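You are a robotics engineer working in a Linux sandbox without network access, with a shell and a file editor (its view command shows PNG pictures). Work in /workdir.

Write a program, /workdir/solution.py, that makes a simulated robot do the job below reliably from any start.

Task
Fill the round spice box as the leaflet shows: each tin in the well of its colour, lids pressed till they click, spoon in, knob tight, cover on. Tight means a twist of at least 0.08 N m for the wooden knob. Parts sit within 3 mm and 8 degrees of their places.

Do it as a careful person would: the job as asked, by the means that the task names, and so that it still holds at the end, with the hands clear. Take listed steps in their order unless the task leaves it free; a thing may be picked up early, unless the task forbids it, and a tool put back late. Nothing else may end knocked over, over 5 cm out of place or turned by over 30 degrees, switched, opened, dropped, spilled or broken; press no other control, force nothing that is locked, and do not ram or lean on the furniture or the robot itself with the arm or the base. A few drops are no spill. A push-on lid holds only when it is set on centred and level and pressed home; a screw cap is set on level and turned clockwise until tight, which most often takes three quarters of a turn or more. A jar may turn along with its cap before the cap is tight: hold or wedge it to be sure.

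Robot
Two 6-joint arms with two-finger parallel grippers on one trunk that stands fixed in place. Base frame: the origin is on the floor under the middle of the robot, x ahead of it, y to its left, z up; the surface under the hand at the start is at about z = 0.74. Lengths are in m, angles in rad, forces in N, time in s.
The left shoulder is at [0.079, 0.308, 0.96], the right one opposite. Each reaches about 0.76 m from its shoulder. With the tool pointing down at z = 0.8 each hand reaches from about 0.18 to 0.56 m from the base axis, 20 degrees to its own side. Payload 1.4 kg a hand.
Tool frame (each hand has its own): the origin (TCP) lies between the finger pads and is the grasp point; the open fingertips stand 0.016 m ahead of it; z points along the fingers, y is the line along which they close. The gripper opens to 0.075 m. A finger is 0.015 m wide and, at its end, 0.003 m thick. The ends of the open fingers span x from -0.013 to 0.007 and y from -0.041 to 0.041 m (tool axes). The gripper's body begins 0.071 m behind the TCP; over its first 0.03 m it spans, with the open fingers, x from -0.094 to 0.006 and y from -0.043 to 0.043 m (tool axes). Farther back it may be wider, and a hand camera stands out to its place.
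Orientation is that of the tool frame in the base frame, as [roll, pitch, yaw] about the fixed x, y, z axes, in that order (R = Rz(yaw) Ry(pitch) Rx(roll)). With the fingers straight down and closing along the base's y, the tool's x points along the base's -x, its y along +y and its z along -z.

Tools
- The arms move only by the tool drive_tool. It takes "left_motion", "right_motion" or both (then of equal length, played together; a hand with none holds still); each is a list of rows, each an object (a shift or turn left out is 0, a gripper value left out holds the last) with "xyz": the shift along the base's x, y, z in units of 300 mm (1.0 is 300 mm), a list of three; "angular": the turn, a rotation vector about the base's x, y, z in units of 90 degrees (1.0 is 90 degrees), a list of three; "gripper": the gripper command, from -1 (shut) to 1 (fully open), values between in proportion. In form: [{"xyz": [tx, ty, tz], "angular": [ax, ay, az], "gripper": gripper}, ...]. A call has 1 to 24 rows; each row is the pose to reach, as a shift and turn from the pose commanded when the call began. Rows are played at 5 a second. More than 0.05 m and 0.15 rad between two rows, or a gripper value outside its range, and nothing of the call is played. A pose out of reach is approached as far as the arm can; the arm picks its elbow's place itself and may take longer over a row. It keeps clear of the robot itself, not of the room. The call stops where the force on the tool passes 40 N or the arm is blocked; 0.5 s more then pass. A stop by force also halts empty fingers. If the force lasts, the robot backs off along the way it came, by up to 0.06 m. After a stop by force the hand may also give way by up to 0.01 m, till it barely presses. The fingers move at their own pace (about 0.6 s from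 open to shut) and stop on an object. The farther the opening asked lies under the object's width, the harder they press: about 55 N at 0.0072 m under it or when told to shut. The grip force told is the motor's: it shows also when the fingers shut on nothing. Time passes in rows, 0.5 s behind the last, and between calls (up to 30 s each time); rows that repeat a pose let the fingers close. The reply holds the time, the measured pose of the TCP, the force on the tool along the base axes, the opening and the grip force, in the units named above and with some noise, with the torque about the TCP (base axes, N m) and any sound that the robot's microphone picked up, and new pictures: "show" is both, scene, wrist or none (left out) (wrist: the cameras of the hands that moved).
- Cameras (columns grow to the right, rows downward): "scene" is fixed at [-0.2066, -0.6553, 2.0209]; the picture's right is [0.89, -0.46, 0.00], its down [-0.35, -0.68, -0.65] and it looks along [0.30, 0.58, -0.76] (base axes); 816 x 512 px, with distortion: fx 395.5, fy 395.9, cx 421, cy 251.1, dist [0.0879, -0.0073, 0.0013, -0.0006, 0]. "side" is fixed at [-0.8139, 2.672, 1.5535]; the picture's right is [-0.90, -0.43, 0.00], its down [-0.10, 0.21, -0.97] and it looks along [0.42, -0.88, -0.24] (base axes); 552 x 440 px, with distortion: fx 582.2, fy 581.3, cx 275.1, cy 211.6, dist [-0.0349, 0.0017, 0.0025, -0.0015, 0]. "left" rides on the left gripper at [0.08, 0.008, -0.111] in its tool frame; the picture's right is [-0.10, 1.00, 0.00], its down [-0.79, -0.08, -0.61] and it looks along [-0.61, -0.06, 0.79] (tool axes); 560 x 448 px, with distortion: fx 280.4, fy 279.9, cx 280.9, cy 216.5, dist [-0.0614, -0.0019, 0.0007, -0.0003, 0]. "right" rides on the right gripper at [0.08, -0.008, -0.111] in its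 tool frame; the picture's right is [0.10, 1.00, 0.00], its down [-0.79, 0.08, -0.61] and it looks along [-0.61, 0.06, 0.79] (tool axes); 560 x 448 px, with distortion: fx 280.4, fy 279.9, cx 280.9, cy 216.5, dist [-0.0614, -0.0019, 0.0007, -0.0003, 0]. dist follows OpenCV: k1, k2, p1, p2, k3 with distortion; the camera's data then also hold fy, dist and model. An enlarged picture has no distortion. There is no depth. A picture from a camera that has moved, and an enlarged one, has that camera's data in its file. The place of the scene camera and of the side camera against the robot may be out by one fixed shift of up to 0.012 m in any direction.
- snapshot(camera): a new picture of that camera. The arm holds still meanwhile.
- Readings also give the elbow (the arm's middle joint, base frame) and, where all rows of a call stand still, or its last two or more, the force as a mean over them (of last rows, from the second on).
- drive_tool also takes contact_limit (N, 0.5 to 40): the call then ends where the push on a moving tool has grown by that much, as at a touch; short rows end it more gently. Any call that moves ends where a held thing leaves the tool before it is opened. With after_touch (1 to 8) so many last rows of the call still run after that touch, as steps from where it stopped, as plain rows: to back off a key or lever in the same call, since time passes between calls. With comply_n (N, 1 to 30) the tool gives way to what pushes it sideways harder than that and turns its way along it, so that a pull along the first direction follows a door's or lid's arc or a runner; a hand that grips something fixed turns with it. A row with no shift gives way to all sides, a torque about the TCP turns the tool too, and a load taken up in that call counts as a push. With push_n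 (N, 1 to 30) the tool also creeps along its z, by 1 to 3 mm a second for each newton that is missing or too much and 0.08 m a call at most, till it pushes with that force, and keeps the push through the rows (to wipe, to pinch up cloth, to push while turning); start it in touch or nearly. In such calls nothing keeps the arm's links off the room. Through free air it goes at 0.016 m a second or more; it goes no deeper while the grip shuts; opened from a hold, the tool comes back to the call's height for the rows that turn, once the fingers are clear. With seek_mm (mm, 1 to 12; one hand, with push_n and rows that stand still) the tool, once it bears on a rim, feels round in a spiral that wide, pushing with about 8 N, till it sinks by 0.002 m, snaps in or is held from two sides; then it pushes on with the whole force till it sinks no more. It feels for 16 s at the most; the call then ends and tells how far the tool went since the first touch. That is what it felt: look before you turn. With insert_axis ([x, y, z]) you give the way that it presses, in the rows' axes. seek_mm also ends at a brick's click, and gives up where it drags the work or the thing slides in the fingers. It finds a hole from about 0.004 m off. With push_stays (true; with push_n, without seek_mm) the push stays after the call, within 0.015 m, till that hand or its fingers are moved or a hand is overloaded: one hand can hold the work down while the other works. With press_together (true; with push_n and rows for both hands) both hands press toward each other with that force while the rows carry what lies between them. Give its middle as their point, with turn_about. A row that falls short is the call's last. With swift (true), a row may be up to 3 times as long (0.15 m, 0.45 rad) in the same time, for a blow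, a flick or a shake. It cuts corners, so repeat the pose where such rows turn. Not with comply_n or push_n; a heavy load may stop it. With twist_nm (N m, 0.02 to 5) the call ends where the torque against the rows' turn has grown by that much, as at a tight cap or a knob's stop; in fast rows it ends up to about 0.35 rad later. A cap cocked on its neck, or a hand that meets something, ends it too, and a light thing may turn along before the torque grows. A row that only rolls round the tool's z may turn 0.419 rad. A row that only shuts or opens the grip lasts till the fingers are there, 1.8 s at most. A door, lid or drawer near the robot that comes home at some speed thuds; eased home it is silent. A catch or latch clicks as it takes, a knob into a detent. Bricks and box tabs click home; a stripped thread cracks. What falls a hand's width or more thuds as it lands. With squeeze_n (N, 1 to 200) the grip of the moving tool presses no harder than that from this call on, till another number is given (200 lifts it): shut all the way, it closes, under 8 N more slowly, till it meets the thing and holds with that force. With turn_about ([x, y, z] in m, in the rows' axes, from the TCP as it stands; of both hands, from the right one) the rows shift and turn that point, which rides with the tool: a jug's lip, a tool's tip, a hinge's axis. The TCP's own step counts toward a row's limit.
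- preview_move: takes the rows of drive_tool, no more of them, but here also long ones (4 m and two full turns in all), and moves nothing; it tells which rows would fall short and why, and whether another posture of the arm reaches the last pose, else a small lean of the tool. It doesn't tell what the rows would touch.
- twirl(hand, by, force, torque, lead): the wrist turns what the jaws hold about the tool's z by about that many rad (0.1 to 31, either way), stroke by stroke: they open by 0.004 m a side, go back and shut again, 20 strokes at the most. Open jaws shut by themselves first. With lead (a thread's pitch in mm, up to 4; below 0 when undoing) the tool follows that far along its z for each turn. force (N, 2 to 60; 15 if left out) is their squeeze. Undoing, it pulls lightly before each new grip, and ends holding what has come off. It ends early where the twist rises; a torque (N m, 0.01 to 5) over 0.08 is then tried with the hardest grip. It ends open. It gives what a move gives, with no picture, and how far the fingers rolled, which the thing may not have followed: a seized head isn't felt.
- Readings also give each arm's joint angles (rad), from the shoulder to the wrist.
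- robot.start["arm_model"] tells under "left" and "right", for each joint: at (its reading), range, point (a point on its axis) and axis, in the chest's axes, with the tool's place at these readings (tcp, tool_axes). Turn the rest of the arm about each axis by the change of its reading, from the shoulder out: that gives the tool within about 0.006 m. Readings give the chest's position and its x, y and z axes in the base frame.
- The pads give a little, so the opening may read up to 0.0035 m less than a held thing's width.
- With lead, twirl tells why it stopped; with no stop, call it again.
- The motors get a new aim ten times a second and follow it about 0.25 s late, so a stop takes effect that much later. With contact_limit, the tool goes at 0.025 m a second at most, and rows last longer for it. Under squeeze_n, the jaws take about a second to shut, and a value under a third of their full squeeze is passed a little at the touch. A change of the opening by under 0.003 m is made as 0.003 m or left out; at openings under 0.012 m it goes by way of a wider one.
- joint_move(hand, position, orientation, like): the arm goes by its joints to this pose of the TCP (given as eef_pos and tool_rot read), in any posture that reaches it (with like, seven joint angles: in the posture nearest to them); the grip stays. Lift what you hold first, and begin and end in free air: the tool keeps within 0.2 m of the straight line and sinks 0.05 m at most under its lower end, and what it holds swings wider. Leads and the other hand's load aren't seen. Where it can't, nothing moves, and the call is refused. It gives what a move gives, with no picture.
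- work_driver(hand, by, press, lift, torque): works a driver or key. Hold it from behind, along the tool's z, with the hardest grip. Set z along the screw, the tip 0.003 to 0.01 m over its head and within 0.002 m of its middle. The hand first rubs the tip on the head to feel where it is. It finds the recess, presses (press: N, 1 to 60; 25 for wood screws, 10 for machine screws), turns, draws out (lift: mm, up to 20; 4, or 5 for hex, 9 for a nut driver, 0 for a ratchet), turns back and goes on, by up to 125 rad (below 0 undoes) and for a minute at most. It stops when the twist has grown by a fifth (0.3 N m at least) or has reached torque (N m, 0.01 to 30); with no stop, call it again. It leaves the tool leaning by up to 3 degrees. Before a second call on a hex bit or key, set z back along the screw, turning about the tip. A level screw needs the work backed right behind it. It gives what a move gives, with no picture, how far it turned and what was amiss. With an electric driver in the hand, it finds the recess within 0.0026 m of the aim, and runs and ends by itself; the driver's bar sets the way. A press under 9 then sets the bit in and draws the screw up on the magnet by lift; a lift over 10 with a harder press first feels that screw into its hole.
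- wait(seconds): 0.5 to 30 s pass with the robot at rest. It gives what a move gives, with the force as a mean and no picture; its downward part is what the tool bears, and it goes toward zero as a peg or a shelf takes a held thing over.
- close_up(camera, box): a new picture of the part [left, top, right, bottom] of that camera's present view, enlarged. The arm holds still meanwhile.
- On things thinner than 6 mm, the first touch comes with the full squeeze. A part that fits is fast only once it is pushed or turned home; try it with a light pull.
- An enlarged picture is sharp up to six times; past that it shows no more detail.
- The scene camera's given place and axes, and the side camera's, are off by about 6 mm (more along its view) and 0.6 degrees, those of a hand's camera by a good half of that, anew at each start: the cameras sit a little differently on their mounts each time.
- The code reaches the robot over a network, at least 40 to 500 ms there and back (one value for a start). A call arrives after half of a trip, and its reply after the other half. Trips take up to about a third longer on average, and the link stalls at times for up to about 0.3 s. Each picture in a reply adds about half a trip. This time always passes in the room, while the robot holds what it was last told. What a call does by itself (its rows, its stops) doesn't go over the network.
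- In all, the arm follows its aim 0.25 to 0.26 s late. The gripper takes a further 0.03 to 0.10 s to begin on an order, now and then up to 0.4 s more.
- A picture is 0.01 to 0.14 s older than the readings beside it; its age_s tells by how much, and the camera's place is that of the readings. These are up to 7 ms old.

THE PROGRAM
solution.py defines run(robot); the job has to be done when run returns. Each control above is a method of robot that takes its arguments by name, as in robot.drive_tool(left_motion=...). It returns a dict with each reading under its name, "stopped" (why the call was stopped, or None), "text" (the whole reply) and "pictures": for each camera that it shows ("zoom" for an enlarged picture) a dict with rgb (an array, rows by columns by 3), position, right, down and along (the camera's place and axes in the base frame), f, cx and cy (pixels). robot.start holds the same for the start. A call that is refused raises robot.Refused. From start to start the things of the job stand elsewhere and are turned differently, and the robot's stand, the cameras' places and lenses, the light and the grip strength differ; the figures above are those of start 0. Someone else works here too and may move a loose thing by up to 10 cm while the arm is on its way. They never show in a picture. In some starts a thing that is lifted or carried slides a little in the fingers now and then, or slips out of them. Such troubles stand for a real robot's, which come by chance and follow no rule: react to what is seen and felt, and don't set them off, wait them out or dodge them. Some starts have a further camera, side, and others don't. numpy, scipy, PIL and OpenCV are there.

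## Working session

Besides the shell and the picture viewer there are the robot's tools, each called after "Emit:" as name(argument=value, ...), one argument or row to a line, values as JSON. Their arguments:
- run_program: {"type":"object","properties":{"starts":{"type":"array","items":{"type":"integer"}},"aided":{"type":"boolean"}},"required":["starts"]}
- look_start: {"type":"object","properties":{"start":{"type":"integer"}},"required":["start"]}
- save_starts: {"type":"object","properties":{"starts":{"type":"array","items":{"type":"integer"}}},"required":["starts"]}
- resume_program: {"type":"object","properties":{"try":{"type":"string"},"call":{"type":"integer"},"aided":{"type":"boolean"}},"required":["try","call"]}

Start 0 reads:
time_s: 0.0
left_eef_pos: [0.294, 0.4149, 0.9819]
left_tool_rot: [3.135, -0.01, -3.129]
left_contact_force: [0.3, -0.2, 1.1]
left_moment: [0.0, -0.01, 0.01]
left_gripper_width: 0.0749
left_gripper_force: 0.0
left_joint angles: [-0.387, 0.115, 0.0, 1.698, 1.335, 1.581, -0.375]
left_elbow: [0.107, 0.3191, 1.2221]
right_eef_pos: [0.3063, -0.2482, 0.9608]
right_tool_rot: [3.134, -0.002, -3.135]
right_contact_force: [0.3, 0.0, -1.3]
right_moment: [-0.01, -0.05, -0.01]
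right_gripper_width: 0.0749
right_gripper_force: 0.1
right_joint angles: [0.173, 0.089, 0.0, 1.81, 1.243, 1.564, 0.168]
right_elbow: [0.1031, -0.2919, 1.2231]
chest position: [-0.0001, -0.0001, 0.96]
chest axes: [[1.0, 0.0004, 0.0], [-0.0004, 1.0, 0.0], [0.0, 0.0, 1.0]]
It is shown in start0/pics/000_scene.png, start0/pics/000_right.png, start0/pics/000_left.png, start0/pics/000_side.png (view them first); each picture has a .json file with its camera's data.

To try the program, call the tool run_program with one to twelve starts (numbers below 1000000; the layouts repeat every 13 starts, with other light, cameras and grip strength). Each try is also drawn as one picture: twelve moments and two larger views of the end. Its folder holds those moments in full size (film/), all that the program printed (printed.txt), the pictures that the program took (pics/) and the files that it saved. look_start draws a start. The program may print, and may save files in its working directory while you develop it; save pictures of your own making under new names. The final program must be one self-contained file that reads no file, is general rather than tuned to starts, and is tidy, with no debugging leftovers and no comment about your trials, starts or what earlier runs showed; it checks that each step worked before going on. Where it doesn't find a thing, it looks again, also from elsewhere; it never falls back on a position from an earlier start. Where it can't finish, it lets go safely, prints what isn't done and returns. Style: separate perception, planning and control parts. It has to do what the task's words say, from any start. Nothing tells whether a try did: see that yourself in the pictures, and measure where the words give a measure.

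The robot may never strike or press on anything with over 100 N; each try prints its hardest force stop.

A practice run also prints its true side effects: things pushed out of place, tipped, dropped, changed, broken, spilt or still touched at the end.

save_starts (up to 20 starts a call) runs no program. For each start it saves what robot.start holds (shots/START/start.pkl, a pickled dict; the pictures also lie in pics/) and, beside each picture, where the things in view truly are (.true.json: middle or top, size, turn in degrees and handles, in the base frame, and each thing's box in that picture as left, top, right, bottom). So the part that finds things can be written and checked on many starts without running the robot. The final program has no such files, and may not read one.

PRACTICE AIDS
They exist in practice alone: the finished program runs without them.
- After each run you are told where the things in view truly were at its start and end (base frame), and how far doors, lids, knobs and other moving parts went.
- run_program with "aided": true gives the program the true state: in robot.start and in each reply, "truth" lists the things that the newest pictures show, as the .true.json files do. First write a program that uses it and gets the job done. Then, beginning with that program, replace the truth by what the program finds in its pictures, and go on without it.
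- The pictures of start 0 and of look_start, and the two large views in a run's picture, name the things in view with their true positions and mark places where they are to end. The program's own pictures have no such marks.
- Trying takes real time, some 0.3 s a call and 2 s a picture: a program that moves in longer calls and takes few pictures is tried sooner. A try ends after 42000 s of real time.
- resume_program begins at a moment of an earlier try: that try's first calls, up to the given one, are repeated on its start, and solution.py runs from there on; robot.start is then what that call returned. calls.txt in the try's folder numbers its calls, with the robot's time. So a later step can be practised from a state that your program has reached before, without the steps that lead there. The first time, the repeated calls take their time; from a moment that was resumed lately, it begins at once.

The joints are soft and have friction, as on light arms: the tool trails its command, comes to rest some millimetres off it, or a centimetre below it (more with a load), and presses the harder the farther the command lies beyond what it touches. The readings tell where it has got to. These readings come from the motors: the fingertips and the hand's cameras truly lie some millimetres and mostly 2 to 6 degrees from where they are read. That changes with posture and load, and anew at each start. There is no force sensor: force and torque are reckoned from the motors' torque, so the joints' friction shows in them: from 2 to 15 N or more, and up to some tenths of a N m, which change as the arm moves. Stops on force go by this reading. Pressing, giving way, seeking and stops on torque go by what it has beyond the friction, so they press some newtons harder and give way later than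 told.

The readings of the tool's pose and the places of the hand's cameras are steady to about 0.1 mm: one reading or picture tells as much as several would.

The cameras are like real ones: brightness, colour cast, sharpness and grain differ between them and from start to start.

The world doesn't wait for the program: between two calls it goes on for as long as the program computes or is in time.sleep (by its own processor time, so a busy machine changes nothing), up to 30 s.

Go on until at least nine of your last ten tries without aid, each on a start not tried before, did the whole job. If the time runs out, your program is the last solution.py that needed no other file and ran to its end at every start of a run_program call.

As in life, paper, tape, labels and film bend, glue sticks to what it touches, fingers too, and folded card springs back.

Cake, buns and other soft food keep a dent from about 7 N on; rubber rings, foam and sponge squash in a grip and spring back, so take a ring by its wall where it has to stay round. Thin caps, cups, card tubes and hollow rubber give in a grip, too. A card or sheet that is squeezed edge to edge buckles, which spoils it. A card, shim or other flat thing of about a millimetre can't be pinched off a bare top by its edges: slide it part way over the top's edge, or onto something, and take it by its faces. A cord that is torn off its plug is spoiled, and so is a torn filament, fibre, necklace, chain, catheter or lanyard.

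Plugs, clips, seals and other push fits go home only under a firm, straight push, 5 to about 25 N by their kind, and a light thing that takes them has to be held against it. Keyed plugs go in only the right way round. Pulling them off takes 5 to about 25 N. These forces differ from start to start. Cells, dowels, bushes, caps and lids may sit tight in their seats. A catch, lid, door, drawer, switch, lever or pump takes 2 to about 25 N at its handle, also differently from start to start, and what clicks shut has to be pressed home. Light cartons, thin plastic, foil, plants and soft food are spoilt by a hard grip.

```bash
cd /workdir; ls -laR . | head -60; for f in start0/pics/*.json; do echo $f; cat $f; echo; done; nproc; free -g; python3 -V
```

```text
.:
total 16
drwxr-xr-x  4 agent agent 4096 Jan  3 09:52 .
drwxr-xr-x 22 root  root  4096 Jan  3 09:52 ..
drwxr-xr-x  2 agent agent 4096 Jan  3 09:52 pics
drwxr-xr-x  3 agent agent 4096 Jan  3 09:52 start0

./pics:
total 8
drwxr-xr-x 2 agent agent 4096 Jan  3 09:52 .
drwxr-xr-x 4 agent agent 4096 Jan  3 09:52 ..

./start0:
total 12
drwxr-xr-x 3 agent agent 4096 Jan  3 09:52 .
drwxr-xr-x 4 agent agent 4096 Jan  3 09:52 ..
drwxr-xr-x 2 agent agent 4096 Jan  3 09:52 pics

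./start0/pics:
total 1676
drwxr-xr-x 2 agent agent   4096 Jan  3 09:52 .
drwxr-xr-x 3 agent agent   4096 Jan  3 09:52 ..
-rw-r--r-- 1 agent agent    277 Jan  1  1970 000_left.json
-rw-r--r-- 1 agent agent 341713 Jan  1  1970 000_left.png
-rw-r--r-- 1 agent agent    278 Jan  1  1970 000_right.json
-rw-r--r-- 1 agent agent 358965 Jan  1  1970 000_right.png
-rw-r--r-- 1 agent agent    277 Jan  1  1970 000_scene.json
-rw-r--r-- 1 agent agent 615494 Jan  1  1970 000_scene.png
-rw-r--r-- 1 agent agent    277 Jan  1  1970 000_side.json
-rw-r--r-- 1 agent agent 365480 Jan  1  1970 000_side.png
start0/pics/000_left.json
{"position": [0.2146, 0.4206, 1.0934], "right": [0.0853, 0.9964, 0.0052], "down": [0.7939, -0.0711, 0.6039], "along": [0.6021, -0.0474, -0.797], "f": 280.4, "cx": 280.9, "cy": 216.5, "fy": 279.9, "dist": [-0.0614, -0.0019, 0.0007, -0.0003, 0], "model": "radial", "age_s": 0.14}
start0/pics/000_right.json
{"position": [0.2254, -0.2579, 1.071], "right": [-0.1036, 0.9946, 0.0072], "down": [0.7873, 0.0776, 0.6117], "along": [0.6078, 0.0691, -0.7911], "f": 280.4, "cx": 280.9, "cy": 216.5, "fy": 279.9, "dist": [-0.0614, -0.0019, 0.0007, -0.0003, 0], "model": "radial", "age_s": 0.122}
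start0/pics/000_scene.json
{"position": [-0.2066, -0.6553, 2.0209], "right": [0.8899, -0.4562, 0.0], "down": [-0.3463, -0.6754, -0.6511], "along": [0.297, 0.5794, -0.759], "f": 395.5, "cx": 421.0, "cy": 251.1, "fy": 395.9, "dist": [0.0879, -0.0073, 0.0013, -0.0006, 0], "model": "radial", "age_s": 0.118}
start0/pics/000_side.json
{"position": [-0.8139, 2.672, 1.5535], "right": [-0.9009, -0.4341, 0.0], "down": [-0.1031, 0.214, -0.9714], "along": [0.4216, -0.8751, -0.2376], "f": 582.2, "cx": 275.1, "cy": 211.6, "fy": 581.3, "dist": [-0.0349, 0.0017, 0.0025, -0.0015, 0], "model": "radial", "age_s": 0.129}
2
               total        used        free      shared  buff/cache   available
Mem:               3           0           3           0           0           3
Swap:              0           0           0
Python 3.13.15
```

View /workdir/start0/pics/000_scene.png

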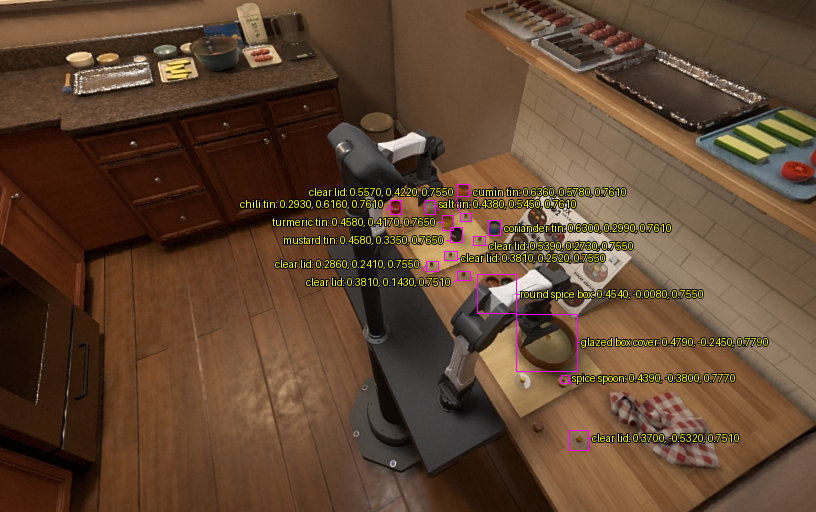

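View /workdir/start0/pics/000_right.png

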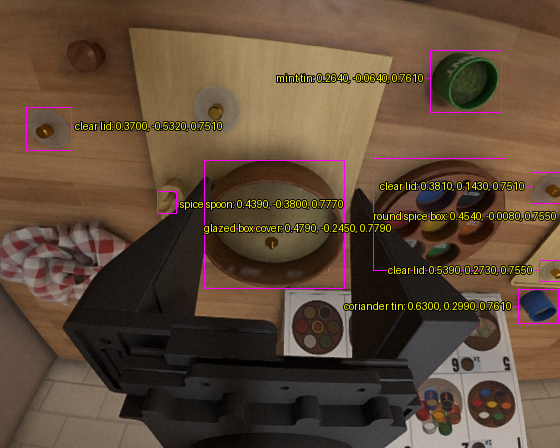

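View /workdir/start0/pics/000_left.png

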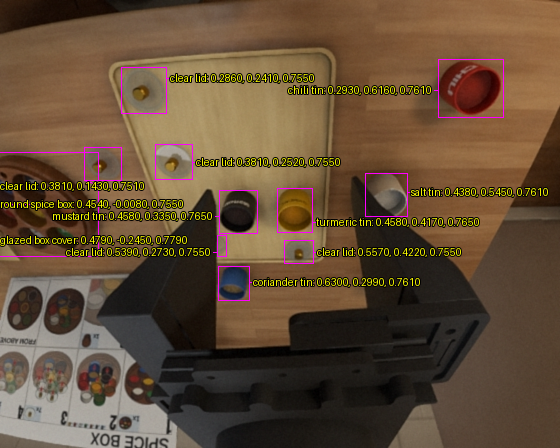

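View /workdir/start0/pics/000_side.png

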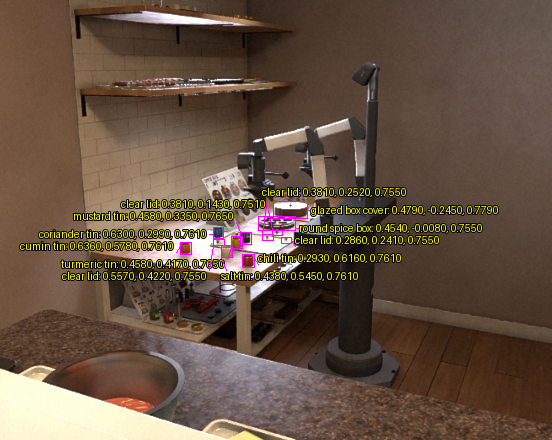

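Emit:
save_starts(
  starts=[0,1,2,3,4,5,6,7,8,9,10,11,12],
)

```text
shots/0: start.pkl, pics/000_scene.true.json, pics/000_right.true.json, pics/000_left.true.json, pics/000_side.true.json
shots/1: start.pkl, pics/000_scene.true.json, pics/000_right.true.json, pics/000_left.true.json, pics/000_side.true.json
shots/2: start.pkl, pics/000_scene.true.json, pics/000_right.true.json, pics/000_left.true.json, pics/000_side.true.json
shots/3: start.pkl, pics/000_scene.true.json, pics/000_right.true.json, pics/000_left.true.json, pics/000_side.true.json
shots/4: start.pkl, pics/000_scene.true.json, pics/000_right.true.json, pics/000_left.true.json, pics/000_side.true.json
shots/5: start.pkl, pics/000_scene.true.json, pics/000_right.true.json, pics/000_left.true.json, pics/000_side.true.json
shots/6: start.pkl, pics/000_scene.true.json, pics/000_right.true.json, pics/000_left.true.json, pics/000_side.true.json
shots/7: start.pkl, pics/000_scene.true.json, pics/000_right.true.json, pics/000_left.true.json, pics/000_side.true.json
shots/8: start.pkl, pics/000_scene.true.json, pics/000_right.true.json, pics/000_left.true.json, pics/000_side.true.json
shots/9: start.pkl, pics/000_scene.true.json, pics/000_right.true.json, pics/000_left.true.json, pics/000_side.true.json
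shots/10: start.pkl, pics/000_scene.true.json, pics/000_right.true.json, pics/000_left.true.json, pics/000_side.true.json
shots/11: start.pkl, pics/000_scene.true.json, pics/000_right.true.json, pics/000_left.true.json, pics/000_side.true.json
shots/12: start.pkl, pics/000_scene.true.json, pics/000_right.true.json, pics/000_left.true.json, pics/000_side.true.json
```

```bash
cd /workdir; ls shots/0 shots/0/pics; for f in shots/0/pics/*.true.json; do echo $f; cat $f; echo; done; python3 -c "
import pickle
s=pickle.load(open('shots/0/start.pkl','rb'))
for k,v in s.items():
    if k=='pictures':
        for c,p in v.items(): print(c,{a:(b if a!='rgb' else b.shape) for a,b in p.items()})
    else: print(k,':',v)
"; pip list 2>/dev/null
```

```text
shots/0:
pics
start.pkl

shots/0/pics:
000_left.json
000_left.png
000_left.true.json
000_right.json
000_right.png
000_right.true.json
000_scene.json
000_scene.png
000_scene.true.json
000_side.json
000_side.png
000_side.true.json
shots/0/pics/000_left.true.json
{"time_s": 0.0, "things": [{"name": "round spice box", "centre": [0.454, -0.008, 0.755], "size": [0.19, 0.19, 0.03], "yaw": -90.0, "tilt": 0, "foot_top_z": [0.74, 0.77], "box": [-24, 152, 98, 256]}, {"name": "turmeric tin", "centre": [0.458, 0.417, 0.765], "size": [0.05, 0.05, 0.042], "yaw": -90.0, "tilt": 0, "foot_top_z": [0.744, 0.786], "box": [277, 188, 312, 232]}, {"name": "chili tin", "centre": [0.293, 0.616, 0.761], "size": [0.05, 0.05, 0.042], "yaw": -34.0, "tilt": 0, "foot_top_z": [0.74, 0.782], "box": [438, 59, 503, 117]}, {"name": "salt tin", "centre": [0.438, 0.545, 0.761], "size": [0.05, 0.05, 0.042], "yaw": 90.0, "tilt": 0, "foot_top_z": [0.74, 0.782], "box": [365, 173, 407, 216]}, {"name": "mint tin", "centre": [0.264, -0.064, 0.761], "size": [0.05, 0.05, 0.042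], "yaw": -48.0, "tilt": 0, "foot_top_z": [0.74, 0.782]}, {"name": "cumin tin", "centre": [0.636, 0.578, 0.761], "size": [0.05, 0.05, 0.042], "yaw": 43.0, "tilt": 0, "foot_top_z": [0.74, 0.782]}, {"name": "mustard tin", "centre": [0.458, 0.335, 0.765], "size": [0.05, 0.05, 0.042], "yaw": -90.0, "tilt": 0, "foot_top_z": [0.744, 0.786], "box": [219, 190, 257, 233]}, {"name": "coriander tin", "centre": [0.63, 0.299, 0.761], "size": [0.05, 0.05, 0.042], "yaw": 61.0, "tilt": 0, "foot_top_z": [0.74, 0.782], "box": [218, 266, 249, 300]}, {"name": "spice spoon", "centre": [0.439, -0.38, 0.777], "size": [0.016, 0.009, 0.059], "yaw": -90.0, "tilt": 0, "foot_top_z": [0.748, 0.807]}, {"name": "glazed box cover", "centre": [0.479, -0.245, 0.779], "size": [0.19, 0.19, 0.062], "yaw": -90.0, "tilt": 0, "foot_top_z": [0.748, 0.81], "box": [-31, 206, -5, 274]}, {"name": "clear lid", "centre": [0.557, 0.422, 0.755], "size": [0.051, 0.051, 0.022], "yaw": -6.0, "tilt": 1, "foot_top_z": [0.744, 0.767], "box": [284, 240, 313, 263]}, {"name": "clear lid", "centre": [0.381, 0.143, 0.751], "size": [0.051, 0.051, 0.022], "yaw": 83.0, "tilt": 0, "foot_top_z": [0.74, 0.762], "box": [84, 147, 121, 180]}, {"name": "clear lid", "centre": [0.381, 0.252, 0.755], "size": [0.051, 0.051, 0.022], "yaw": 54.0, "tilt": 0, "foot_top_z": [0.744, 0.766], "box": [155, 144, 192, 179]}, {"name": "clear lid", "centre": [0.539, 0.273, 0.755], "size": [0.051, 0.051, 0.022], "yaw": 6.0, "tilt": 0, "foot_top_z": [0.744, 0.766], "box": [217, 235, 226, 256]}, {"name": "clear lid", "centre": [0.286, 0.241, 0.755], "size": [0.051, 0.051, 0.022], "yaw": -2.0, "tilt": 0, "foot_top_z": [0.744, 0.766], "box": [121, 67, 166, 113]}, {"name": "clear lid", "centre": [0.37, -0.532, 0.751], "size": [0.051, 0.051, 0.022], "yaw": 69.0,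 "tilt": 0, "foot_top_z": [0.74, 0.762]}]}
shots/0/pics/000_right.true.json
{"time_s": 0.0, "things": [{"name": "round spice box", "centre": [0.454, -0.008, 0.755], "size": [0.19, 0.19, 0.03], "yaw": -90.0, "tilt": 0, "foot_top_z": [0.74, 0.77], "box": [373, 158, 505, 270]}, {"name": "turmeric tin", "centre": [0.458, 0.417, 0.765], "size": [0.05, 0.05, 0.042], "yaw": -90.0, "tilt": 0, "foot_top_z": [0.744, 0.786]}, {"name": "chili tin", "centre": [0.293, 0.616, 0.761], "size": [0.05, 0.05, 0.042], "yaw": -34.0, "tilt": 0, "foot_top_z": [0.74, 0.782]}, {"name": "salt tin", "centre": [0.438, 0.545, 0.761], "size": [0.05, 0.05, 0.042], "yaw": 90.0, "tilt": 0, "foot_top_z": [0.74, 0.782]}, {"name": "mint tin", "centre": [0.264, -0.064, 0.761], "size": [0.05, 0.05, 0.042], "yaw": -48.0, "tilt": 0, "foot_top_z": [0.74, 0.782], "box": [430, 50, 501, 112]}, {"name": "cumin tin", "centre": [0.636, 0.578, 0.761], "size": [0.05, 0.05, 0.042], "yaw": 43.0, "tilt": 0, "foot_top_z": [0.74, 0.782]}, {"name": "mustard tin", "centre": [0.458, 0.335, 0.765], "size": [0.05, 0.05, 0.042], "yaw": -90.0, "tilt": 0, "foot_top_z": [0.744, 0.786]}, {"name": "coriander tin", "centre": [0.63, 0.299, 0.761], "size": [0.05, 0.05, 0.042], "yaw": 61.0, "tilt": 0, "foot_top_z": [0.74, 0.782], "box": [518, 289, 558, 323]}, {"name": "spice spoon", "centre": [0.439, -0.38, 0.777], "size": [0.016, 0.009, 0.059], "yaw": -90.0, "tilt": 0, "foot_top_z": [0.748, 0.807], "box": [157, 191, 176, 213]}, {"name": "glazed box cover", "centre": [0.479, -0.245, 0.779], "size": [0.19, 0.19, 0.062], "yaw": -90.0, "tilt": 0, "foot_top_z": [0.748, 0.81], "box": [204, 160, 344, 288]}, {"name": "clear lid", "centre": [0.557, 0.422, 0.755], "size": [0.051, 0.051, 0.022], "yaw": -6.0, "tilt": 1, "foot_top_z": [0.744, 0.767]},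 {"name": "clear lid", "centre": [0.381, 0.143, 0.751], "size": [0.051, 0.051, 0.022], "yaw": 83.0, "tilt": 0, "foot_top_z": [0.74, 0.762], "box": [531, 172, 569, 203]}, {"name": "clear lid", "centre": [0.381, 0.252, 0.755], "size": [0.051, 0.051, 0.022], "yaw": 54.0, "tilt": 0, "foot_top_z": [0.744, 0.766]}, {"name": "clear lid", "centre": [0.539, 0.273, 0.755], "size": [0.051, 0.051, 0.022], "yaw": 6.0, "tilt": 0, "foot_top_z": [0.744, 0.766], "box": [539, 260, 568, 281]}, {"name": "clear lid", "centre": [0.286, 0.241, 0.755], "size": [0.051, 0.051, 0.022], "yaw": -2.0, "tilt": 0, "foot_top_z": [0.744, 0.766]}, {"name": "clear lid", "centre": [0.37, -0.532, 0.751], "size": [0.051, 0.051, 0.022], "yaw": 69.0, "tilt": 0, "foot_top_z": [0.74, 0.762], "box": [26, 107, 71, 150]}]}
shots/0/pics/000_scene.true.json
{"time_s": 0.0, "things": [{"name": "round spice box", "centre": [0.454, -0.008, 0.755], "size": [0.19, 0.19, 0.03], "yaw": -90.0, "tilt": 0, "foot_top_z": [0.74, 0.77], "box": [477, 274, 516, 313]}, {"name": "turmeric tin", "centre": [0.458, 0.417, 0.765], "size": [0.05, 0.05, 0.042], "yaw": -90.0, "tilt": 0, "foot_top_z": [0.744, 0.786], "box": [442, 215, 453, 230]}, {"name": "chili tin", "centre": [0.293, 0.616, 0.761], "size": [0.05, 0.05, 0.042], "yaw": -34.0, "tilt": 0, "foot_top_z": [0.74, 0.782], "box": [390, 200, 401, 214]}, {"name": "salt tin", "centre": [0.438, 0.545, 0.761], "size": [0.05, 0.05, 0.042], "yaw": 90.0, "tilt": 0, "foot_top_z": [0.74, 0.782], "box": [425, 200, 435, 214]}, {"name": "mint tin", "centre": [0.264, -0.064, 0.761], "size": [0.05, 0.05, 0.042], "yaw": -48.0, "tilt": 0, "foot_top_z": [0.74, 0.782]}, {"name": "cumin tin", "centre": [0.636, 0.578, 0.761], "size": [0.05, 0.05, 0.042], "yaw": 43.0, "tilt": 0, "foot_top_z": [0.74, 0.782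], "box": [457, 184, 469, 196]}, {"name": "mustard tin", "centre": [0.458, 0.335, 0.765], "size": [0.05, 0.05, 0.042], "yaw": -90.0, "tilt": 0, "foot_top_z": [0.744, 0.786], "box": [450, 227, 462, 242]}, {"name": "coriander tin", "centre": [0.63, 0.299, 0.761], "size": [0.05, 0.05, 0.042], "yaw": 61.0, "tilt": 0, "foot_top_z": [0.74, 0.782], "box": [488, 220, 500, 235]}, {"name": "spice spoon", "centre": [0.439, -0.38, 0.777], "size": [0.016, 0.009, 0.059], "yaw": -90.0, "tilt": 0, "foot_top_z": [0.748, 0.807], "box": [561, 375, 568, 383]}, {"name": "glazed box cover", "centre": [0.479, -0.245, 0.779], "size": [0.19, 0.19, 0.062], "yaw": -90.0, "tilt": 0, "foot_top_z": [0.748, 0.81], "box": [516, 314, 577, 371]}, {"name": "clear lid", "centre": [0.557, 0.422, 0.755], "size": [0.051, 0.051, 0.022], "yaw": -6.0, "tilt": 1, "foot_top_z": [0.744, 0.767], "box": [460, 213, 471, 221]}, {"name": "clear lid", "centre": [0.381, 0.143, 0.751], "size": [0.051, 0.051, 0.022], "yaw": 83.0, "tilt": 0, "foot_top_z": [0.74, 0.762], "box": [457, 271, 470, 280]}, {"name": "clear lid", "centre": [0.381, 0.252, 0.755], "size": [0.051, 0.051, 0.022], "yaw": 54.0, "tilt": 0, "foot_top_z": [0.744, 0.766], "box": [444, 251, 457, 260]}, {"name": "clear lid", "centre": [0.539, 0.273, 0.755], "size": [0.051, 0.051, 0.022], "yaw": 6.0, "tilt": 0, "foot_top_z": [0.744, 0.766], "box": [473, 236, 485, 245]}, {"name": "clear lid", "centre": [0.286, 0.241, 0.755], "size": [0.051, 0.051, 0.022], "yaw": -2.0, "tilt": 0, "foot_top_z": [0.744, 0.766], "box": [426, 261, 438, 271]}, {"name": "clear lid", "centre": [0.37, -0.532, 0.751], "size": [0.051, 0.051, 0.022], "yaw": 69.0, "tilt": 0, "foot_top_z": [0.74, 0.762], "box": [569, 430, 588, 450]}]}
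shots/0/pics/000_side.true.json
{"time_s": 0.0, "things": [{"name": "round spice box", "centre": [0.454, -0.008, 0.755], "size": [0.19, 0.19, 0.03], "yaw": -90.0, "tilt": 0, "foot_top_z": [0.74, 0.77], "box": [258, 216, 295, 230]}, {"name": "turmeric tin", "centre": [0.458, 0.417, 0.765], "size": [0.05, 0.05, 0.042], "yaw": -90.0, "tilt": 0, "foot_top_z": [0.744, 0.786], "box": [231, 236, 242, 248]}, {"name": "chili tin", "centre": [0.293, 0.616, 0.761], "size": [0.05, 0.05, 0.042], "yaw": -34.0, "tilt": 0, "foot_top_z": [0.74, 0.782], "box": [242, 254, 254, 267]}, {"name": "salt tin", "centre": [0.438, 0.545, 0.761], "size": [0.05, 0.05, 0.042], "yaw": 90.0, "tilt": 0, "foot_top_z": [0.74, 0.782], "box": [221, 245, 232, 257]}, {"name": "mint tin", "centre": [0.264, -0.064, 0.761], "size": [0.05, 0.05, 0.042], "yaw": -48.0, "tilt": 0, "foot_top_z": [0.74, 0.782]}, {"name": "cumin tin", "centre": [0.636, 0.578, 0.761], "size": [0.05, 0.05, 0.042], "yaw": 43.0, "tilt": 0, "foot_top_z": [0.74, 0.782], "box": [180, 242, 191, 254]}, {"name": "mustard tin", "centre": [0.458, 0.335, 0.765], "size": [0.05, 0.05, 0.042], "yaw": -90.0, "tilt": 0, "foot_top_z": [0.744, 0.786], "box": [240, 232, 251, 244]}, {"name": "coriander tin", "centre": [0.63, 0.299, 0.761], "size": [0.05, 0.05, 0.042], "yaw": 61.0, "tilt": 0, "foot_top_z": [0.74, 0.782], "box": [213, 227, 223, 238]}, {"name": "spice spoon", "centre": [0.439, -0.38, 0.777], "size": [0.016, 0.009, 0.059], "yaw": -90.0, "tilt": 0, "foot_top_z": [0.748, 0.807]}, {"name": "glazed box cover", "centre": [0.479, -0.245, 0.779], "size": [0.19, 0.19, 0.062], "yaw": -90.0, "tilt": 0, "foot_top_z": [0.748, 0.81], "box": [273, 201, 307, 218]}, {"name": "clear lid", "centre": [0.557, 0.422, 0.755], "size": [0.051, 0.051, 0.022], "yaw": -6.0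, "tilt": 1, "foot_top_z": [0.744, 0.767], "box": [213, 239, 224, 245]}, {"name": "clear lid", "centre": [0.381, 0.143, 0.751], "size": [0.051, 0.051, 0.022], "yaw": 83.0, "tilt": 0, "foot_top_z": [0.74, 0.762], "box": [272, 230, 282, 235]}, {"name": "clear lid", "centre": [0.381, 0.252, 0.755], "size": [0.051, 0.051, 0.022], "yaw": 54.0, "tilt": 0, "foot_top_z": [0.744, 0.766], "box": [262, 234, 273, 240]}, {"name": "clear lid", "centre": [0.539, 0.273, 0.755], "size": [0.051, 0.051, 0.022], "yaw": 6.0, "tilt": 0, "foot_top_z": [0.744, 0.766]}, {"name": "clear lid", "centre": [0.286, 0.241, 0.755], "size": [0.051, 0.051, 0.022], "yaw": -2.0, "tilt": 0, "foot_top_z": [0.744, 0.766], "box": [281, 237, 291, 243]}, {"name": "clear lid", "centre": [0.37, -0.532, 0.751], "size": [0.051, 0.051, 0.022], "yaw": 69.0, "tilt": 0, "foot_top_z": [0.74, 0.762]}]}
stopped : None
text : time_s: 0.0
left_eef_pos: [0.294, 0.4149, 0.9819]
left_tool_rot: [3.135, -0.01, -3.129]
left_contact_force: [0.3, -0.2, 1.1]
left_moment: [0.0, -0.01, 0.01]
left_gripper_width: 0.0749
left_gripper_force: 0.0
left_joint angles: [-0.387, 0.115, 0.0, 1.698, 1.335, 1.581, -0.375]
left_elbow: [0.107, 0.3191, 1.2221]
right_eef_pos: [0.3063, -0.2482, 0.9608]
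right_tool_rot: [3.134, -0.002, -3.135]
right_contact_force: [0.3, 0.0, -1.3]
right_moment: [-0.01, -0.05, -0.01]
right_gripper_width: 0.0749
right_gripper_force: 0.1
right_joint angles: [0.173, 0.089, 0.0, 1.81, 1.243, 1.564, 0.168]
right_elbow: [0.1031, -0.2919, 1.2231]
chest position: [-0.0001, -0.0001, 0.96]
chest axes: [[1.0, 0.0004, 0.0], [-0.0004, 1.0, 0.0], [0.0, 0.0, 1.0]]
time_s : 0.0
left_eef_pos : [0.294, 0.4149, 0.9819]
left_tool_rot : [3.135, -0.01, -3.129]
left_contact_force : [0.3, -0.2, 1.1]
left_moment : [0.0, -0.01, 0.01]
left_gripper_width : 0.0749
left_gripper_force : 0.0
left_joint angles : [-0.387, 0.115, 0.0, 1.698, 1.335, 1.581, -0.375]
left_elbow : [0.107, 0.3191, 1.2221]
right_eef_pos : [0.3063, -0.2482, 0.9608]
right_tool_rot : [3.134, -0.002, -3.135]
right_contact_force : [0.3, 0.0, -1.3]
right_moment : [-0.01, -0.05, -0.01]
right_gripper_width : 0.0749
right_gripper_force : 0.1
right_joint angles : [0.173, 0.089, 0.0, 1.81, 1.243, 1.564, 0.168]
right_elbow : [0.1031, -0.2919, 1.2231]
chest position : [-0.0001, -0.0001, 0.96]
chest axes : [[1.0, 0.0004, 0.0], [-0.0004, 1.0, 0.0], [0.0, 0.0, 1.0]]
scene {'position': array([-0.2066, -0.6553,  2.0209]), 'right': array([ 0.8899, -0.4562,  0.    ]), 'down': array([-0.3463, -0.6754, -0.6511]), 'along': array([ 0.297 ,  0.5794, -0.759 ]), 'f': 395.5, 'cx': 421.0, 'cy': 251.1, 'fy': 395.9, 'dist': array([ 0.0879, -0.0073,  0.0013, -0.0006,  0.    ]), 'model': 'radial', 'age_s': 0.118, 'rgb': (512, 816, 3)}
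right {'position': array([ 0.2254, -0.2579,  1.071 ]), 'right': array([-0.1036,  0.9946,  0.0072]), 'down': array([0.7873, 0.0776, 0.6117]), 'along': array([ 0.6078,  0.0691, -0.7911]), 'f': 280.4, 'cx': 280.9, 'cy': 216.5, 'fy': 279.9, 'dist': array([-0.0614, -0.0019,  0.0007, -0.0003,  0.    ]), 'model': 'radial', 'age_s': 0.122, 'rgb': (448, 560, 3)}
left {'position': array([0.2146, 0.4206, 1.0934]), 'right': array([0.0853, 0.9964, 0.0052]), 'down': array([ 0.7939, -0.0711,  0.6039]), 'along': array([ 0.6021, -0.0474, -0.797 ]), 'f': 280.4, 'cx': 280.9, 'cy': 216.5, 'fy': 279.9, 'dist': array([-0.0614, -0.0019,  0.0007, -0.0003,  0.    ]), 'model': 'radial', 'age_s': 0.14, 'rgb': (448, 560, 3)}
side {'position': array([-0.8139,  2.672 ,  1.5535]), 'right': array([-0.9009, -0.4341,  0.    ]), 'down': array([-0.1031,  0.214 , -0.9714]), 'along': array([ 0.4216, -0.8751, -0.2376]), 'f': 582.2, 'cx': 275.1, 'cy': 211.6, 'fy': 581.3, 'dist': array([-0.0349,  0.0017,  0.0025, -0.0015,  0.    ]), 'model': 'radial', 'age_s': 0.129, 'rgb': (440, 552, 3)}
arm_model : {'left': {'at': [-0.38694, 0.11554, 0.0, 1.69768, 1.335, 1.58057, -0.37455], 'range': [[-2.58309, 3.01942], [-1.53589, 2.05949], [0.0, 0.0], [0.03491, 3.05433], [-1.53589, 1.53589], [0.03491, 3.10669], [-2.05949, 2.05949]], 'point': [[0.06, 0.3, -0.0409], [0.0785, 0.3075, 0.0], [0.0785, 0.3075, 0.0], [0.1067, 0.319, 0.2622], [0.3403, 0.4142, 0.2617], [0.3764, 0.4289, 0.1874], [0.3395, 0.4143, 0.1524]], 'axis': [[0.0, 0.0, -1.0], [-0.3773, 0.9261, 0.0], [0.0, 0.0, 0.0], [-0.3773, 0.9261, 0.0], [-0.3773, 0.9261, 0.0], [0.9261, 0.3773, -0.0066], [0.0098, -0.0066, 0.9999]], 'slides': [False, False, False, False, False, False, False], 'tcp': [0.2942, 0.4146, 0.0218], 'tool_axes': [[-0.9999, -0.0124, 0.0097], [-0.0124, 0.9999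, 0.0067], [-0.0098, 0.0066, -0.9999]]}, 'right': {'at': [0.17314, 0.08866, 0.0, 1.80921, 1.24337, 1.56312, 0.16685], 'range': [[-2.58309, 3.01942], [-1.53589, 2.05949], [0.0, 0.0], [0.03491, 3.05433], [-1.53589, 1.53589], [0.03491, 3.10669], [-2.05949, 2.05949]], 'point': [[0.06, -0.3, -0.0409], [0.0797, -0.2965, 0.0], [0.0797, -0.2965, 0.0], [0.1027, -0.2925, 0.263], [0.3503, -0.2492, 0.2411], [0.3892, -0.2424, 0.1671], [0.3503, -0.249, 0.1318]], 'axis': [[0.0, 0.0, 1.0], [-0.1723, 0.9851, 0.0], [0.0, 0.0, 0.0], [-0.1723, 0.9851, 0.0], [-0.1723, 0.9851, 0.0], [-0.9851, -0.1723, -0.0003], [-0.001, 0.0076, -1.0]], 'slides': [False, False, False, False, False, False, False], 'tcp': [0.3061, -0.2483, 0.0008], 'tool_axes': [[-1.0, -0.0063, 0.001], [-0.0063, 1.0, 0.0076], [-0.001, 0.0076, -1.0]]}}
```

```bash
cd /workdir; python3 -c "
import numpy, scipy, cv2, PIL; print(numpy.__version__, scipy.__version__, cv2.__version__, PIL.__version__)
import importlib
for m in ['matplotlib','torch','sklearn','mujoco','skimage','numba']:
    print(m, importlib.util.find_spec(m) is not None)
"; which gcc cc g++; mkdir -p v; python3 -c "
import json,cv2,numpy as np
for s in range(13):
    t=json.load(open(f'shots/{s}/pics/000_scene.true.json'))
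    print('---',s)
    for a in t['things']: print('  ',a['name'],a['centre'],a['size'],a['yaw'],a['tilt'],a['foot_top_z'], {k:v for k,v in a.items() if k not in ('name','centre','size','yaw','tilt','foot_top_z','box')} or '')
" | head -120
```

```text
2.3.5 1.16.1 4.12.0 12.3.0
matplotlib False
torch False
sklearn False
mujoco True
skimage False
numba False
--- 0
   round spice box [0.454, -0.008, 0.755] [0.19, 0.19, 0.03] -90.0 0 [0.74, 0.77] 
   turmeric tin [0.458, 0.417, 0.765] [0.05, 0.05, 0.042] -90.0 0 [0.744, 0.786] 
   chili tin [0.293, 0.616, 0.761] [0.05, 0.05, 0.042] -34.0 0 [0.74, 0.782] 
   salt tin [0.438, 0.545, 0.761] [0.05, 0.05, 0.042] 90.0 0 [0.74, 0.782] 
   mint tin [0.264, -0.064, 0.761] [0.05, 0.05, 0.042] -48.0 0 [0.74, 0.782] 
   cumin tin [0.636, 0.578, 0.761] [0.05, 0.05, 0.042] 43.0 0 [0.74, 0.782] 
   mustard tin [0.458, 0.335, 0.765] [0.05, 0.05, 0.042] -90.0 0 [0.744, 0.786] 
   coriander tin [0.63, 0.299, 0.761] [0.05, 0.05, 0.042] 61.0 0 [0.74, 0.782] 
   spice spoon [0.439, -0.38, 0.777] [0.016, 0.009, 0.059] -90.0 0 [0.748, 0.807] 
   glazed box cover [0.479, -0.245, 0.779] [0.19, 0.19, 0.062] -90.0 0 [0.748, 0.81] 
   clear lid [0.557, 0.422, 0.755] [0.051, 0.051, 0.022] -6.0 1 [0.744, 0.767] 
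   clear lid [0.381, 0.143, 0.751] [0.051, 0.051, 0.022] 83.0 0 [0.74, 0.762] 
   clear lid [0.381, 0.252, 0.755] [0.051, 0.051, 0.022] 54.0 0 [0.744, 0.766] 
   clear lid [0.539, 0.273, 0.755] [0.051, 0.051, 0.022] 6.0 0 [0.744, 0.766] 
   clear lid [0.286, 0.241, 0.755] [0.051, 0.051, 0.022] -2.0 0 [0.744, 0.766] 
   clear lid [0.37, -0.532, 0.751] [0.051, 0.051, 0.022] 69.0 0 [0.74, 0.762] 
--- 1
   round spice box [0.391, -0.058, 0.755] [0.19, 0.19, 0.03] -95.0 0 [0.74, 0.77] 
   turmeric tin [0.408, 0.367, 0.765] [0.05, 0.05, 0.042] -90.0 0 [0.744, 0.786] 
   chili tin [0.564, 0.211, 0.761] [0.05, 0.05, 0.042] 37.0 0 [0.74, 0.782] 
   salt tin [0.31, 0.52, 0.761] [0.05, 0.05, 0.042] -6.0 0 [0.74, 0.782] 
   mint tin [0.565, 0.317, 0.761] [0.05, 0.05, 0.042] 80.0 0 [0.74, 0.782] 
   cumin tin [0.486, 0.285, 0.765] [0.05, 0.05, 0.042] -90.0 0 [0.744, 0.786] 
   mustard tin [0.408, 0.285, 0.765] [0.05, 0.05, 0.042] -90.0 0 [0.744, 0.786] 
   coriander tin [0.336, 0.19, 0.765] [0.05, 0.05, 0.042] -101.0 0 [0.744, 0.786] 
   spice spoon [0.389, -0.43, 0.777] [0.016, 0.009, 0.059] -90.0 0 [0.748, 0.807] 
   glazed box cover [0.429, -0.295, 0.779] [0.19, 0.19, 0.062] -90.0 0 [0.748, 0.81] 
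   clear lid [0.327, 0.378, 0.755] [0.051, 0.051, 0.022] -173.0 0 [0.744, 0.766] 
   clear lid [0.181, 0.298, 0.753] [0.051, 0.051, 0.022] 114.0 7 [0.738, 0.768] 
   clear lid [0.238, 0.085, 0.751] [0.051, 0.051, 0.022] 5.0 0 [0.74, 0.762] 
   clear lid [0.558, 0.482, 0.751] [0.051, 0.051, 0.022] 74.0 0 [0.74, 0.762] 
   clear lid [0.24, 0.182, 0.755] [0.051, 0.051, 0.022] 155.0 1 [0.744, 0.767] 
   clear lid [0.26, -0.366, 0.759] [0.051, 0.051, 0.022] 12.0 0 [0.748, 0.77] 
--- 2
   round spice box [0.531, -0.094, 0.755] [0.19, 0.19, 0.03] -113.0 0 [0.74, 0.77] 
   turmeric tin [0.558, 0.317, 0.765] [0.05, 0.05, 0.042] -90.0 0 [0.744, 0.786] 
   chili tin [0.473, 0.249, 0.765] [0.05, 0.05, 0.042] 98.0 0 [0.744, 0.786] 
   salt tin [0.601, 0.397, 0.761] [0.05, 0.05, 0.042] -24.0 0 [0.74, 0.782] 
   mint tin [0.558, 0.153, 0.765] [0.05, 0.05, 0.042] -90.0 0 [0.744, 0.786] 
   cumin tin [0.434, 0.463, 0.761] [0.05, 0.05, 0.042] 145.0 0 [0.74, 0.782] 
   mustard tin [0.558, 0.235, 0.765] [0.05, 0.05, 0.042] -90.0 0 [0.744, 0.786] 
   coriander tin [0.638, 0.177, 0.765] [0.05, 0.05, 0.042] 22.0 0 [0.744, 0.786] 
   spice spoon [0.539, -0.48, 0.777] [0.016, 0.009, 0.059] -90.0 0 [0.748, 0.807] 
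   glazed box cover [0.579, -0.345, 0.779] [0.19, 0.19, 0.062] -90.0 0 [0.748, 0.81] 
   clear lid [0.387, 0.335, 0.755] [0.051, 0.051, 0.022] -67.0 0 [0.744, 0.766] 
   clear lid [0.352, -0.124, 0.751] [0.051, 0.051, 0.022] -84.0 0 [0.74, 0.762] 
   clear lid [0.351, -0.015, 0.751] [0.051, 0.051, 0.022] 26.0 0 [0.74, 0.762] 
   clear lid [0.331, 0.199, 0.753] [0.051, 0.051, 0.022] -167.0 7 [0.739, 0.768] 
   clear lid [0.482, 0.158, 0.755] [0.051, 0.051, 0.022] 109.0 0 [0.744, 0.766] 
   clear lid [0.364, -0.337, 0.759] [0.051, 0.051, 0.022] 130.0 0 [0.748, 0.77] 
--- 3
   round spice box [0.448, -0.088, 0.755] [0.19, 0.19, 0.03] -97.0 0 [0.74, 0.77] 
   turmeric tin [0.458, 0.267, 0.765] [0.05, 0.05, 0.042] -90.0 0 [0.744, 0.786] 
   chili tin [0.649, 0.243, 0.761] [0.05, 0.05, 0.042] 134.0 0 [0.74, 0.782] 
   salt tin [0.522, 0.27, 0.765] [0.05, 0.05, 0.042] -177.0 0 [0.744, 0.786] 
   mint tin [0.382, 0.377, 0.761] [0.05, 0.05, 0.042] 137.0 0 [0.74, 0.782] 
   cumin tin [0.536, 0.185, 0.765] [0.05, 0.05, 0.042] -90.0 0 [0.744, 0.786] 
   mustard tin [0.458, 0.185, 0.765] [0.05, 0.05, 0.042] -90.0 0 [0.744, 0.786] 
   coriander tin [0.554, 0.109, 0.765] [0.05, 0.05, 0.042] 9.0 0 [0.744, 0.786] 
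   spice spoon [0.443, -0.528, 0.777] [0.016, 0.009, 0.059] -89.0 0 [0.748, 0.807] 
   glazed box cover [0.481, -0.393, 0.779] [0.19, 0.19, 0.062] -89.0 0 [0.748, 0.81] 
   clear lid [0.382, 0.226, 0.755] [0.051, 0.051, 0.022] -86.0 0 [0.744, 0.766] 
   clear lid [0.229, 0.284, 0.751] [0.051, 0.051, 0.022] -87.0 0 [0.74, 0.762] 
   clear lid [0.511, 0.408, 0.751] [0.051, 0.051, 0.022] -138.0 0 [0.74, 0.762] 
   clear lid [0.258, -0.086, 0.751] [0.051, 0.051, 0.022] -25.0 0 [0.74, 0.762] 
   clear lid [0.257, 0.015, 0.751] [0.051, 0.051, 0.022] -176.0 0 [0.74, 0.762] 
   clear lid [0.259, -0.323, 0.759] [0.051, 0.051, 0.022] -33.0 0 [0.748, 0.77] 
--- 4
   round spice box [0.435, 0.022, 0.755] [0.19, 0.19, 0.03] -87.0 0 [0.74, 0.77] 
   turmeric tin [0.455, 0.409, 0.765] [0.05, 0.05, 0.042] -87.0 0 [0.744, 0.786] 
   chili tin [0.447, 0.248, 0.765] [0.05, 0.05, 0.042] 167.0 0 [0.744, 0.786] 
   salt tin [0.373, 0.335, 0.765] [0.05, 0.05, 0.042] -103.0 0 [0.744, 0.786] 
   mint tin [0.551, 0.265, 0.765] [0.05, 0.05, 0.042] -96.0 0 [0.744, 0.786] 
   cumin tin [0.537, 0.331, 0.765] [0.05, 0.05, 0.042] -87.0 0 [0.744, 0.786] 
   mustard tin [0.459, 0.327, 0.765] [0.05, 0.05, 0.042] -87.0 0 [0.744, 0.786] 
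   coriander tin [0.407, 0.56, 0.761] [0.05, 0.05, 0.042] 117.0 0 [0.74, 0.782] 
   spice spoon [0.432, -0.364, 0.777] [0.016, 0.009, 0.059] -91.0 0 [0.748, 0.807] 
   glazed box cover [0.474, -0.229, 0.779] [0.19, 0.19, 0.062] -91.0 0 [0.748, 0.81] 
   clear lid [0.63, 0.46, 0.751] [0.051, 0.051, 0.022] 1.0 0 [0.74, 0.762] 
   clear lid [0.271, -0.015, 0.751] [0.051, 0.051, 0.022] 24.0 0 [0.74, 0.762] 
   clear lid [0.543, 0.4, 0.755] [0.051, 0.051, 0.022] -73.0 0 [0.744, 0.766] 
   clear lid [0.232, 0.323, 0.753] [0.051, 0.051, 0.022] 29.0 7 [0.738, 0.768] 
   clear lid [0.281, 0.094, 0.751] [0.051, 0.051, 0.022] 75.0 0 [0.74, 0.762] 
   clear lid [0.265, -0.16, 0.759] [0.051, 0.051, 0.022] 179.0 0 [0.748, 0.77] 
--- 5
   round spice box [0.465, 0.037, 0.755] [0.19, 0.19, 0.03] -113.0 0 [0.74, 0.77] 
   turmeric tin [0.455, 0.4, 0.765] [0.05, 0.05, 0.042] -88.0 0 [0.744, 0.786] 
   chili tin [0.377, 0.396, 0.765] [0.05, 0.05, 0.042] -88.0 0 [0.744, 0.786] 
   salt tin [0.498, 0.509, 0.761] [0.05, 0.05, 0.042] 126.0 0 [0.74, 0.782] 
   mint tin [0.386, 0.225, 0.765] [0.05, 0.05, 0.042] -2.0 0 [0.744, 0.786] 
   cumin tin [0.537, 0.321, 0.765] [0.05, 0.05, 0.042] -88.0 0 [0.744, 0.786] 
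   mustard tin [0.459, 0.318, 0.765] [0.05, 0.05, 0.042] -88.0 0 [0.744, 0.786] 
   coriander tin [0.235, 0.182, 0.761] [0.05, 0.05, 0.042] -67.0 0 [0.74, 0.782] 
   spice spoon [0.429, -0.36, 0.777] [0.016, 0.009, 0.059] -86.0 0 [0.748, 0.807] 
   glazed box cover [0.46, -0.223, 0.779] [0.19, 0.19, 0.062] -86.0 0 [0.748, 0.81] 
   clear lid [0.588, 0.474, 0.753] [0.051, 0.051, 0.022] 11.0 7 [0.738, 0.769] 
   clear lid [0.412, 0.565, 0.751] [0.051, 0.051, 0.022] -142.0 0 [0.74, 0.762] 
   clear lid [0.3, 0.529, 0.751] [0.051, 0.051, 0.022] 143.0 0 [0.74, 0.762] 
   clear lid [0.303, 0.311, 0.755] [0.051, 0.051, 0.022] -88.0 0 [0.744, 0.766] 
   clear lid [0.473, 0.237, 0.755] [0.051, 0.051, 0.022] -34.0 0 [0.744, 0.766] 
   clear lid [0.261, 0.053, 0.751] [0.051, 0.051, 0.022] -148.0 0 [0.74, 0.762] 
--- 6
   round spice box [0.449, -0.032, 0.755] [0.19, 0.19, 0.03] -87.0 0 [0.74, 0.77] 
   turmeric tin [0.458, 0.317, 0.765] [0.05, 0.05, 0.042] -90.0 0 [0.744, 0.786] 
   chili tin [0.224, 0.165, 0.761] [0.05, 0.05, 0.042] -82.0 0 [0.74, 0.782] 
   salt tin [0.555, 0.271, 0.765] [0.05, 0.05, 0.042] -140.0 0 [0.744, 0.786] 
   mint tin [0.252, -0.099, 0.761] [0.05, 0.05, 0.042] -31.0 0 [0.74, 0.782] 
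   cumin tin [0.558, 0.475, 0.761] [0.05, 0.05, 0.042] -137.0 0 [0.74, 0.782] 
   mustard tin [0.458, 0.235, 0.765] [0.05, 0.05, 0.042] -90.0 0 [0.744, 0.786] 
   coriander tin [0.536, 0.153, 0.765] [0.05, 0.05, 0.042] -90.0 0 [0.744, 0.786] 
   spice spoon [0.424, -0.494, 0.777] [0.016, 0.009, 0.059] -87.0 0 [0.748, 0.807] 
   glazed box cover [0.456, -0.357, 0.779] [0.19, 0.19, 0.062] -87.0 0 [0.748, 0.81] 
   clear lid [0.38, 0.235, 0.755] [0.051, 0.051, 0.022] -90.0 0 [0.744, 0.766] 
   clear lid [0.345, 0.156, 0.755] [0.051, 0.051, 0.022] -169.0 0 [0.744, 0.766] 
   clear lid [0.411, 0.388, 0.753] [0.051, 0.051, 0.022] 110.0 7 [0.739, 0.768] 
   clear lid [0.302, 0.235, 0.755] [0.051, 0.051, 0.022] -90.0 0 [0.744, 0.766] 
   clear lid [0.294, 0.048, 0.751] [0.051, 0.051, 0.022] 45.0 0 [0.74, 0.762] 
   clear lid [0.289, -0.412, 0.759] [0.051, 0.051, 0.022] 0.0 0 [0.748, 0.77] 
--- 7which: no gcc in (/usr/local/sbin:/usr/local/bin:/usr/sbin:/usr/bin:/sbin:/bin)
which: no cc in (/usr/local/sbin:/usr/local/bin:/usr/sbin:/usr/bin:/sbin:/bin)
which: no g++ in (/usr/local/sbin:/usr/local/bin:/usr/sbin:/usr/bin:/sbin:/bin)
Exception ignored on flushing sys.stdout:
BrokenPipeError: [Errno 32] Broken pipe
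```

```bash
cd /workdir; mkdir -p v; python3 -c "
import json,cv2,numpy as np
for k,ss in enumerate([(0,1,2,3),(4,5,6,7),(8,9,10,11)]):
    ims=[cv2.imread(f'shots/{s}/pics/000_scene.png') for s in ss]
    print([i.shape for i in ims])
    ims=[cv2.resize(i,(816,512)) for i in ims]
    cv2.imwrite(f'v/sc{k}.png',np.vstack([np.hstack(ims[:2]),np.hstack(ims[2:])]))
"
```

```text
[(512, 816, 3), (512, 816, 3), (512, 816, 3), (512, 816, 3)]
[(512, 816, 3), (512, 816, 3), (512, 816, 3), (512, 816, 3)]
[(512, 816, 3), (512, 816, 3), (512, 816, 3), (512, 816, 3)]
```

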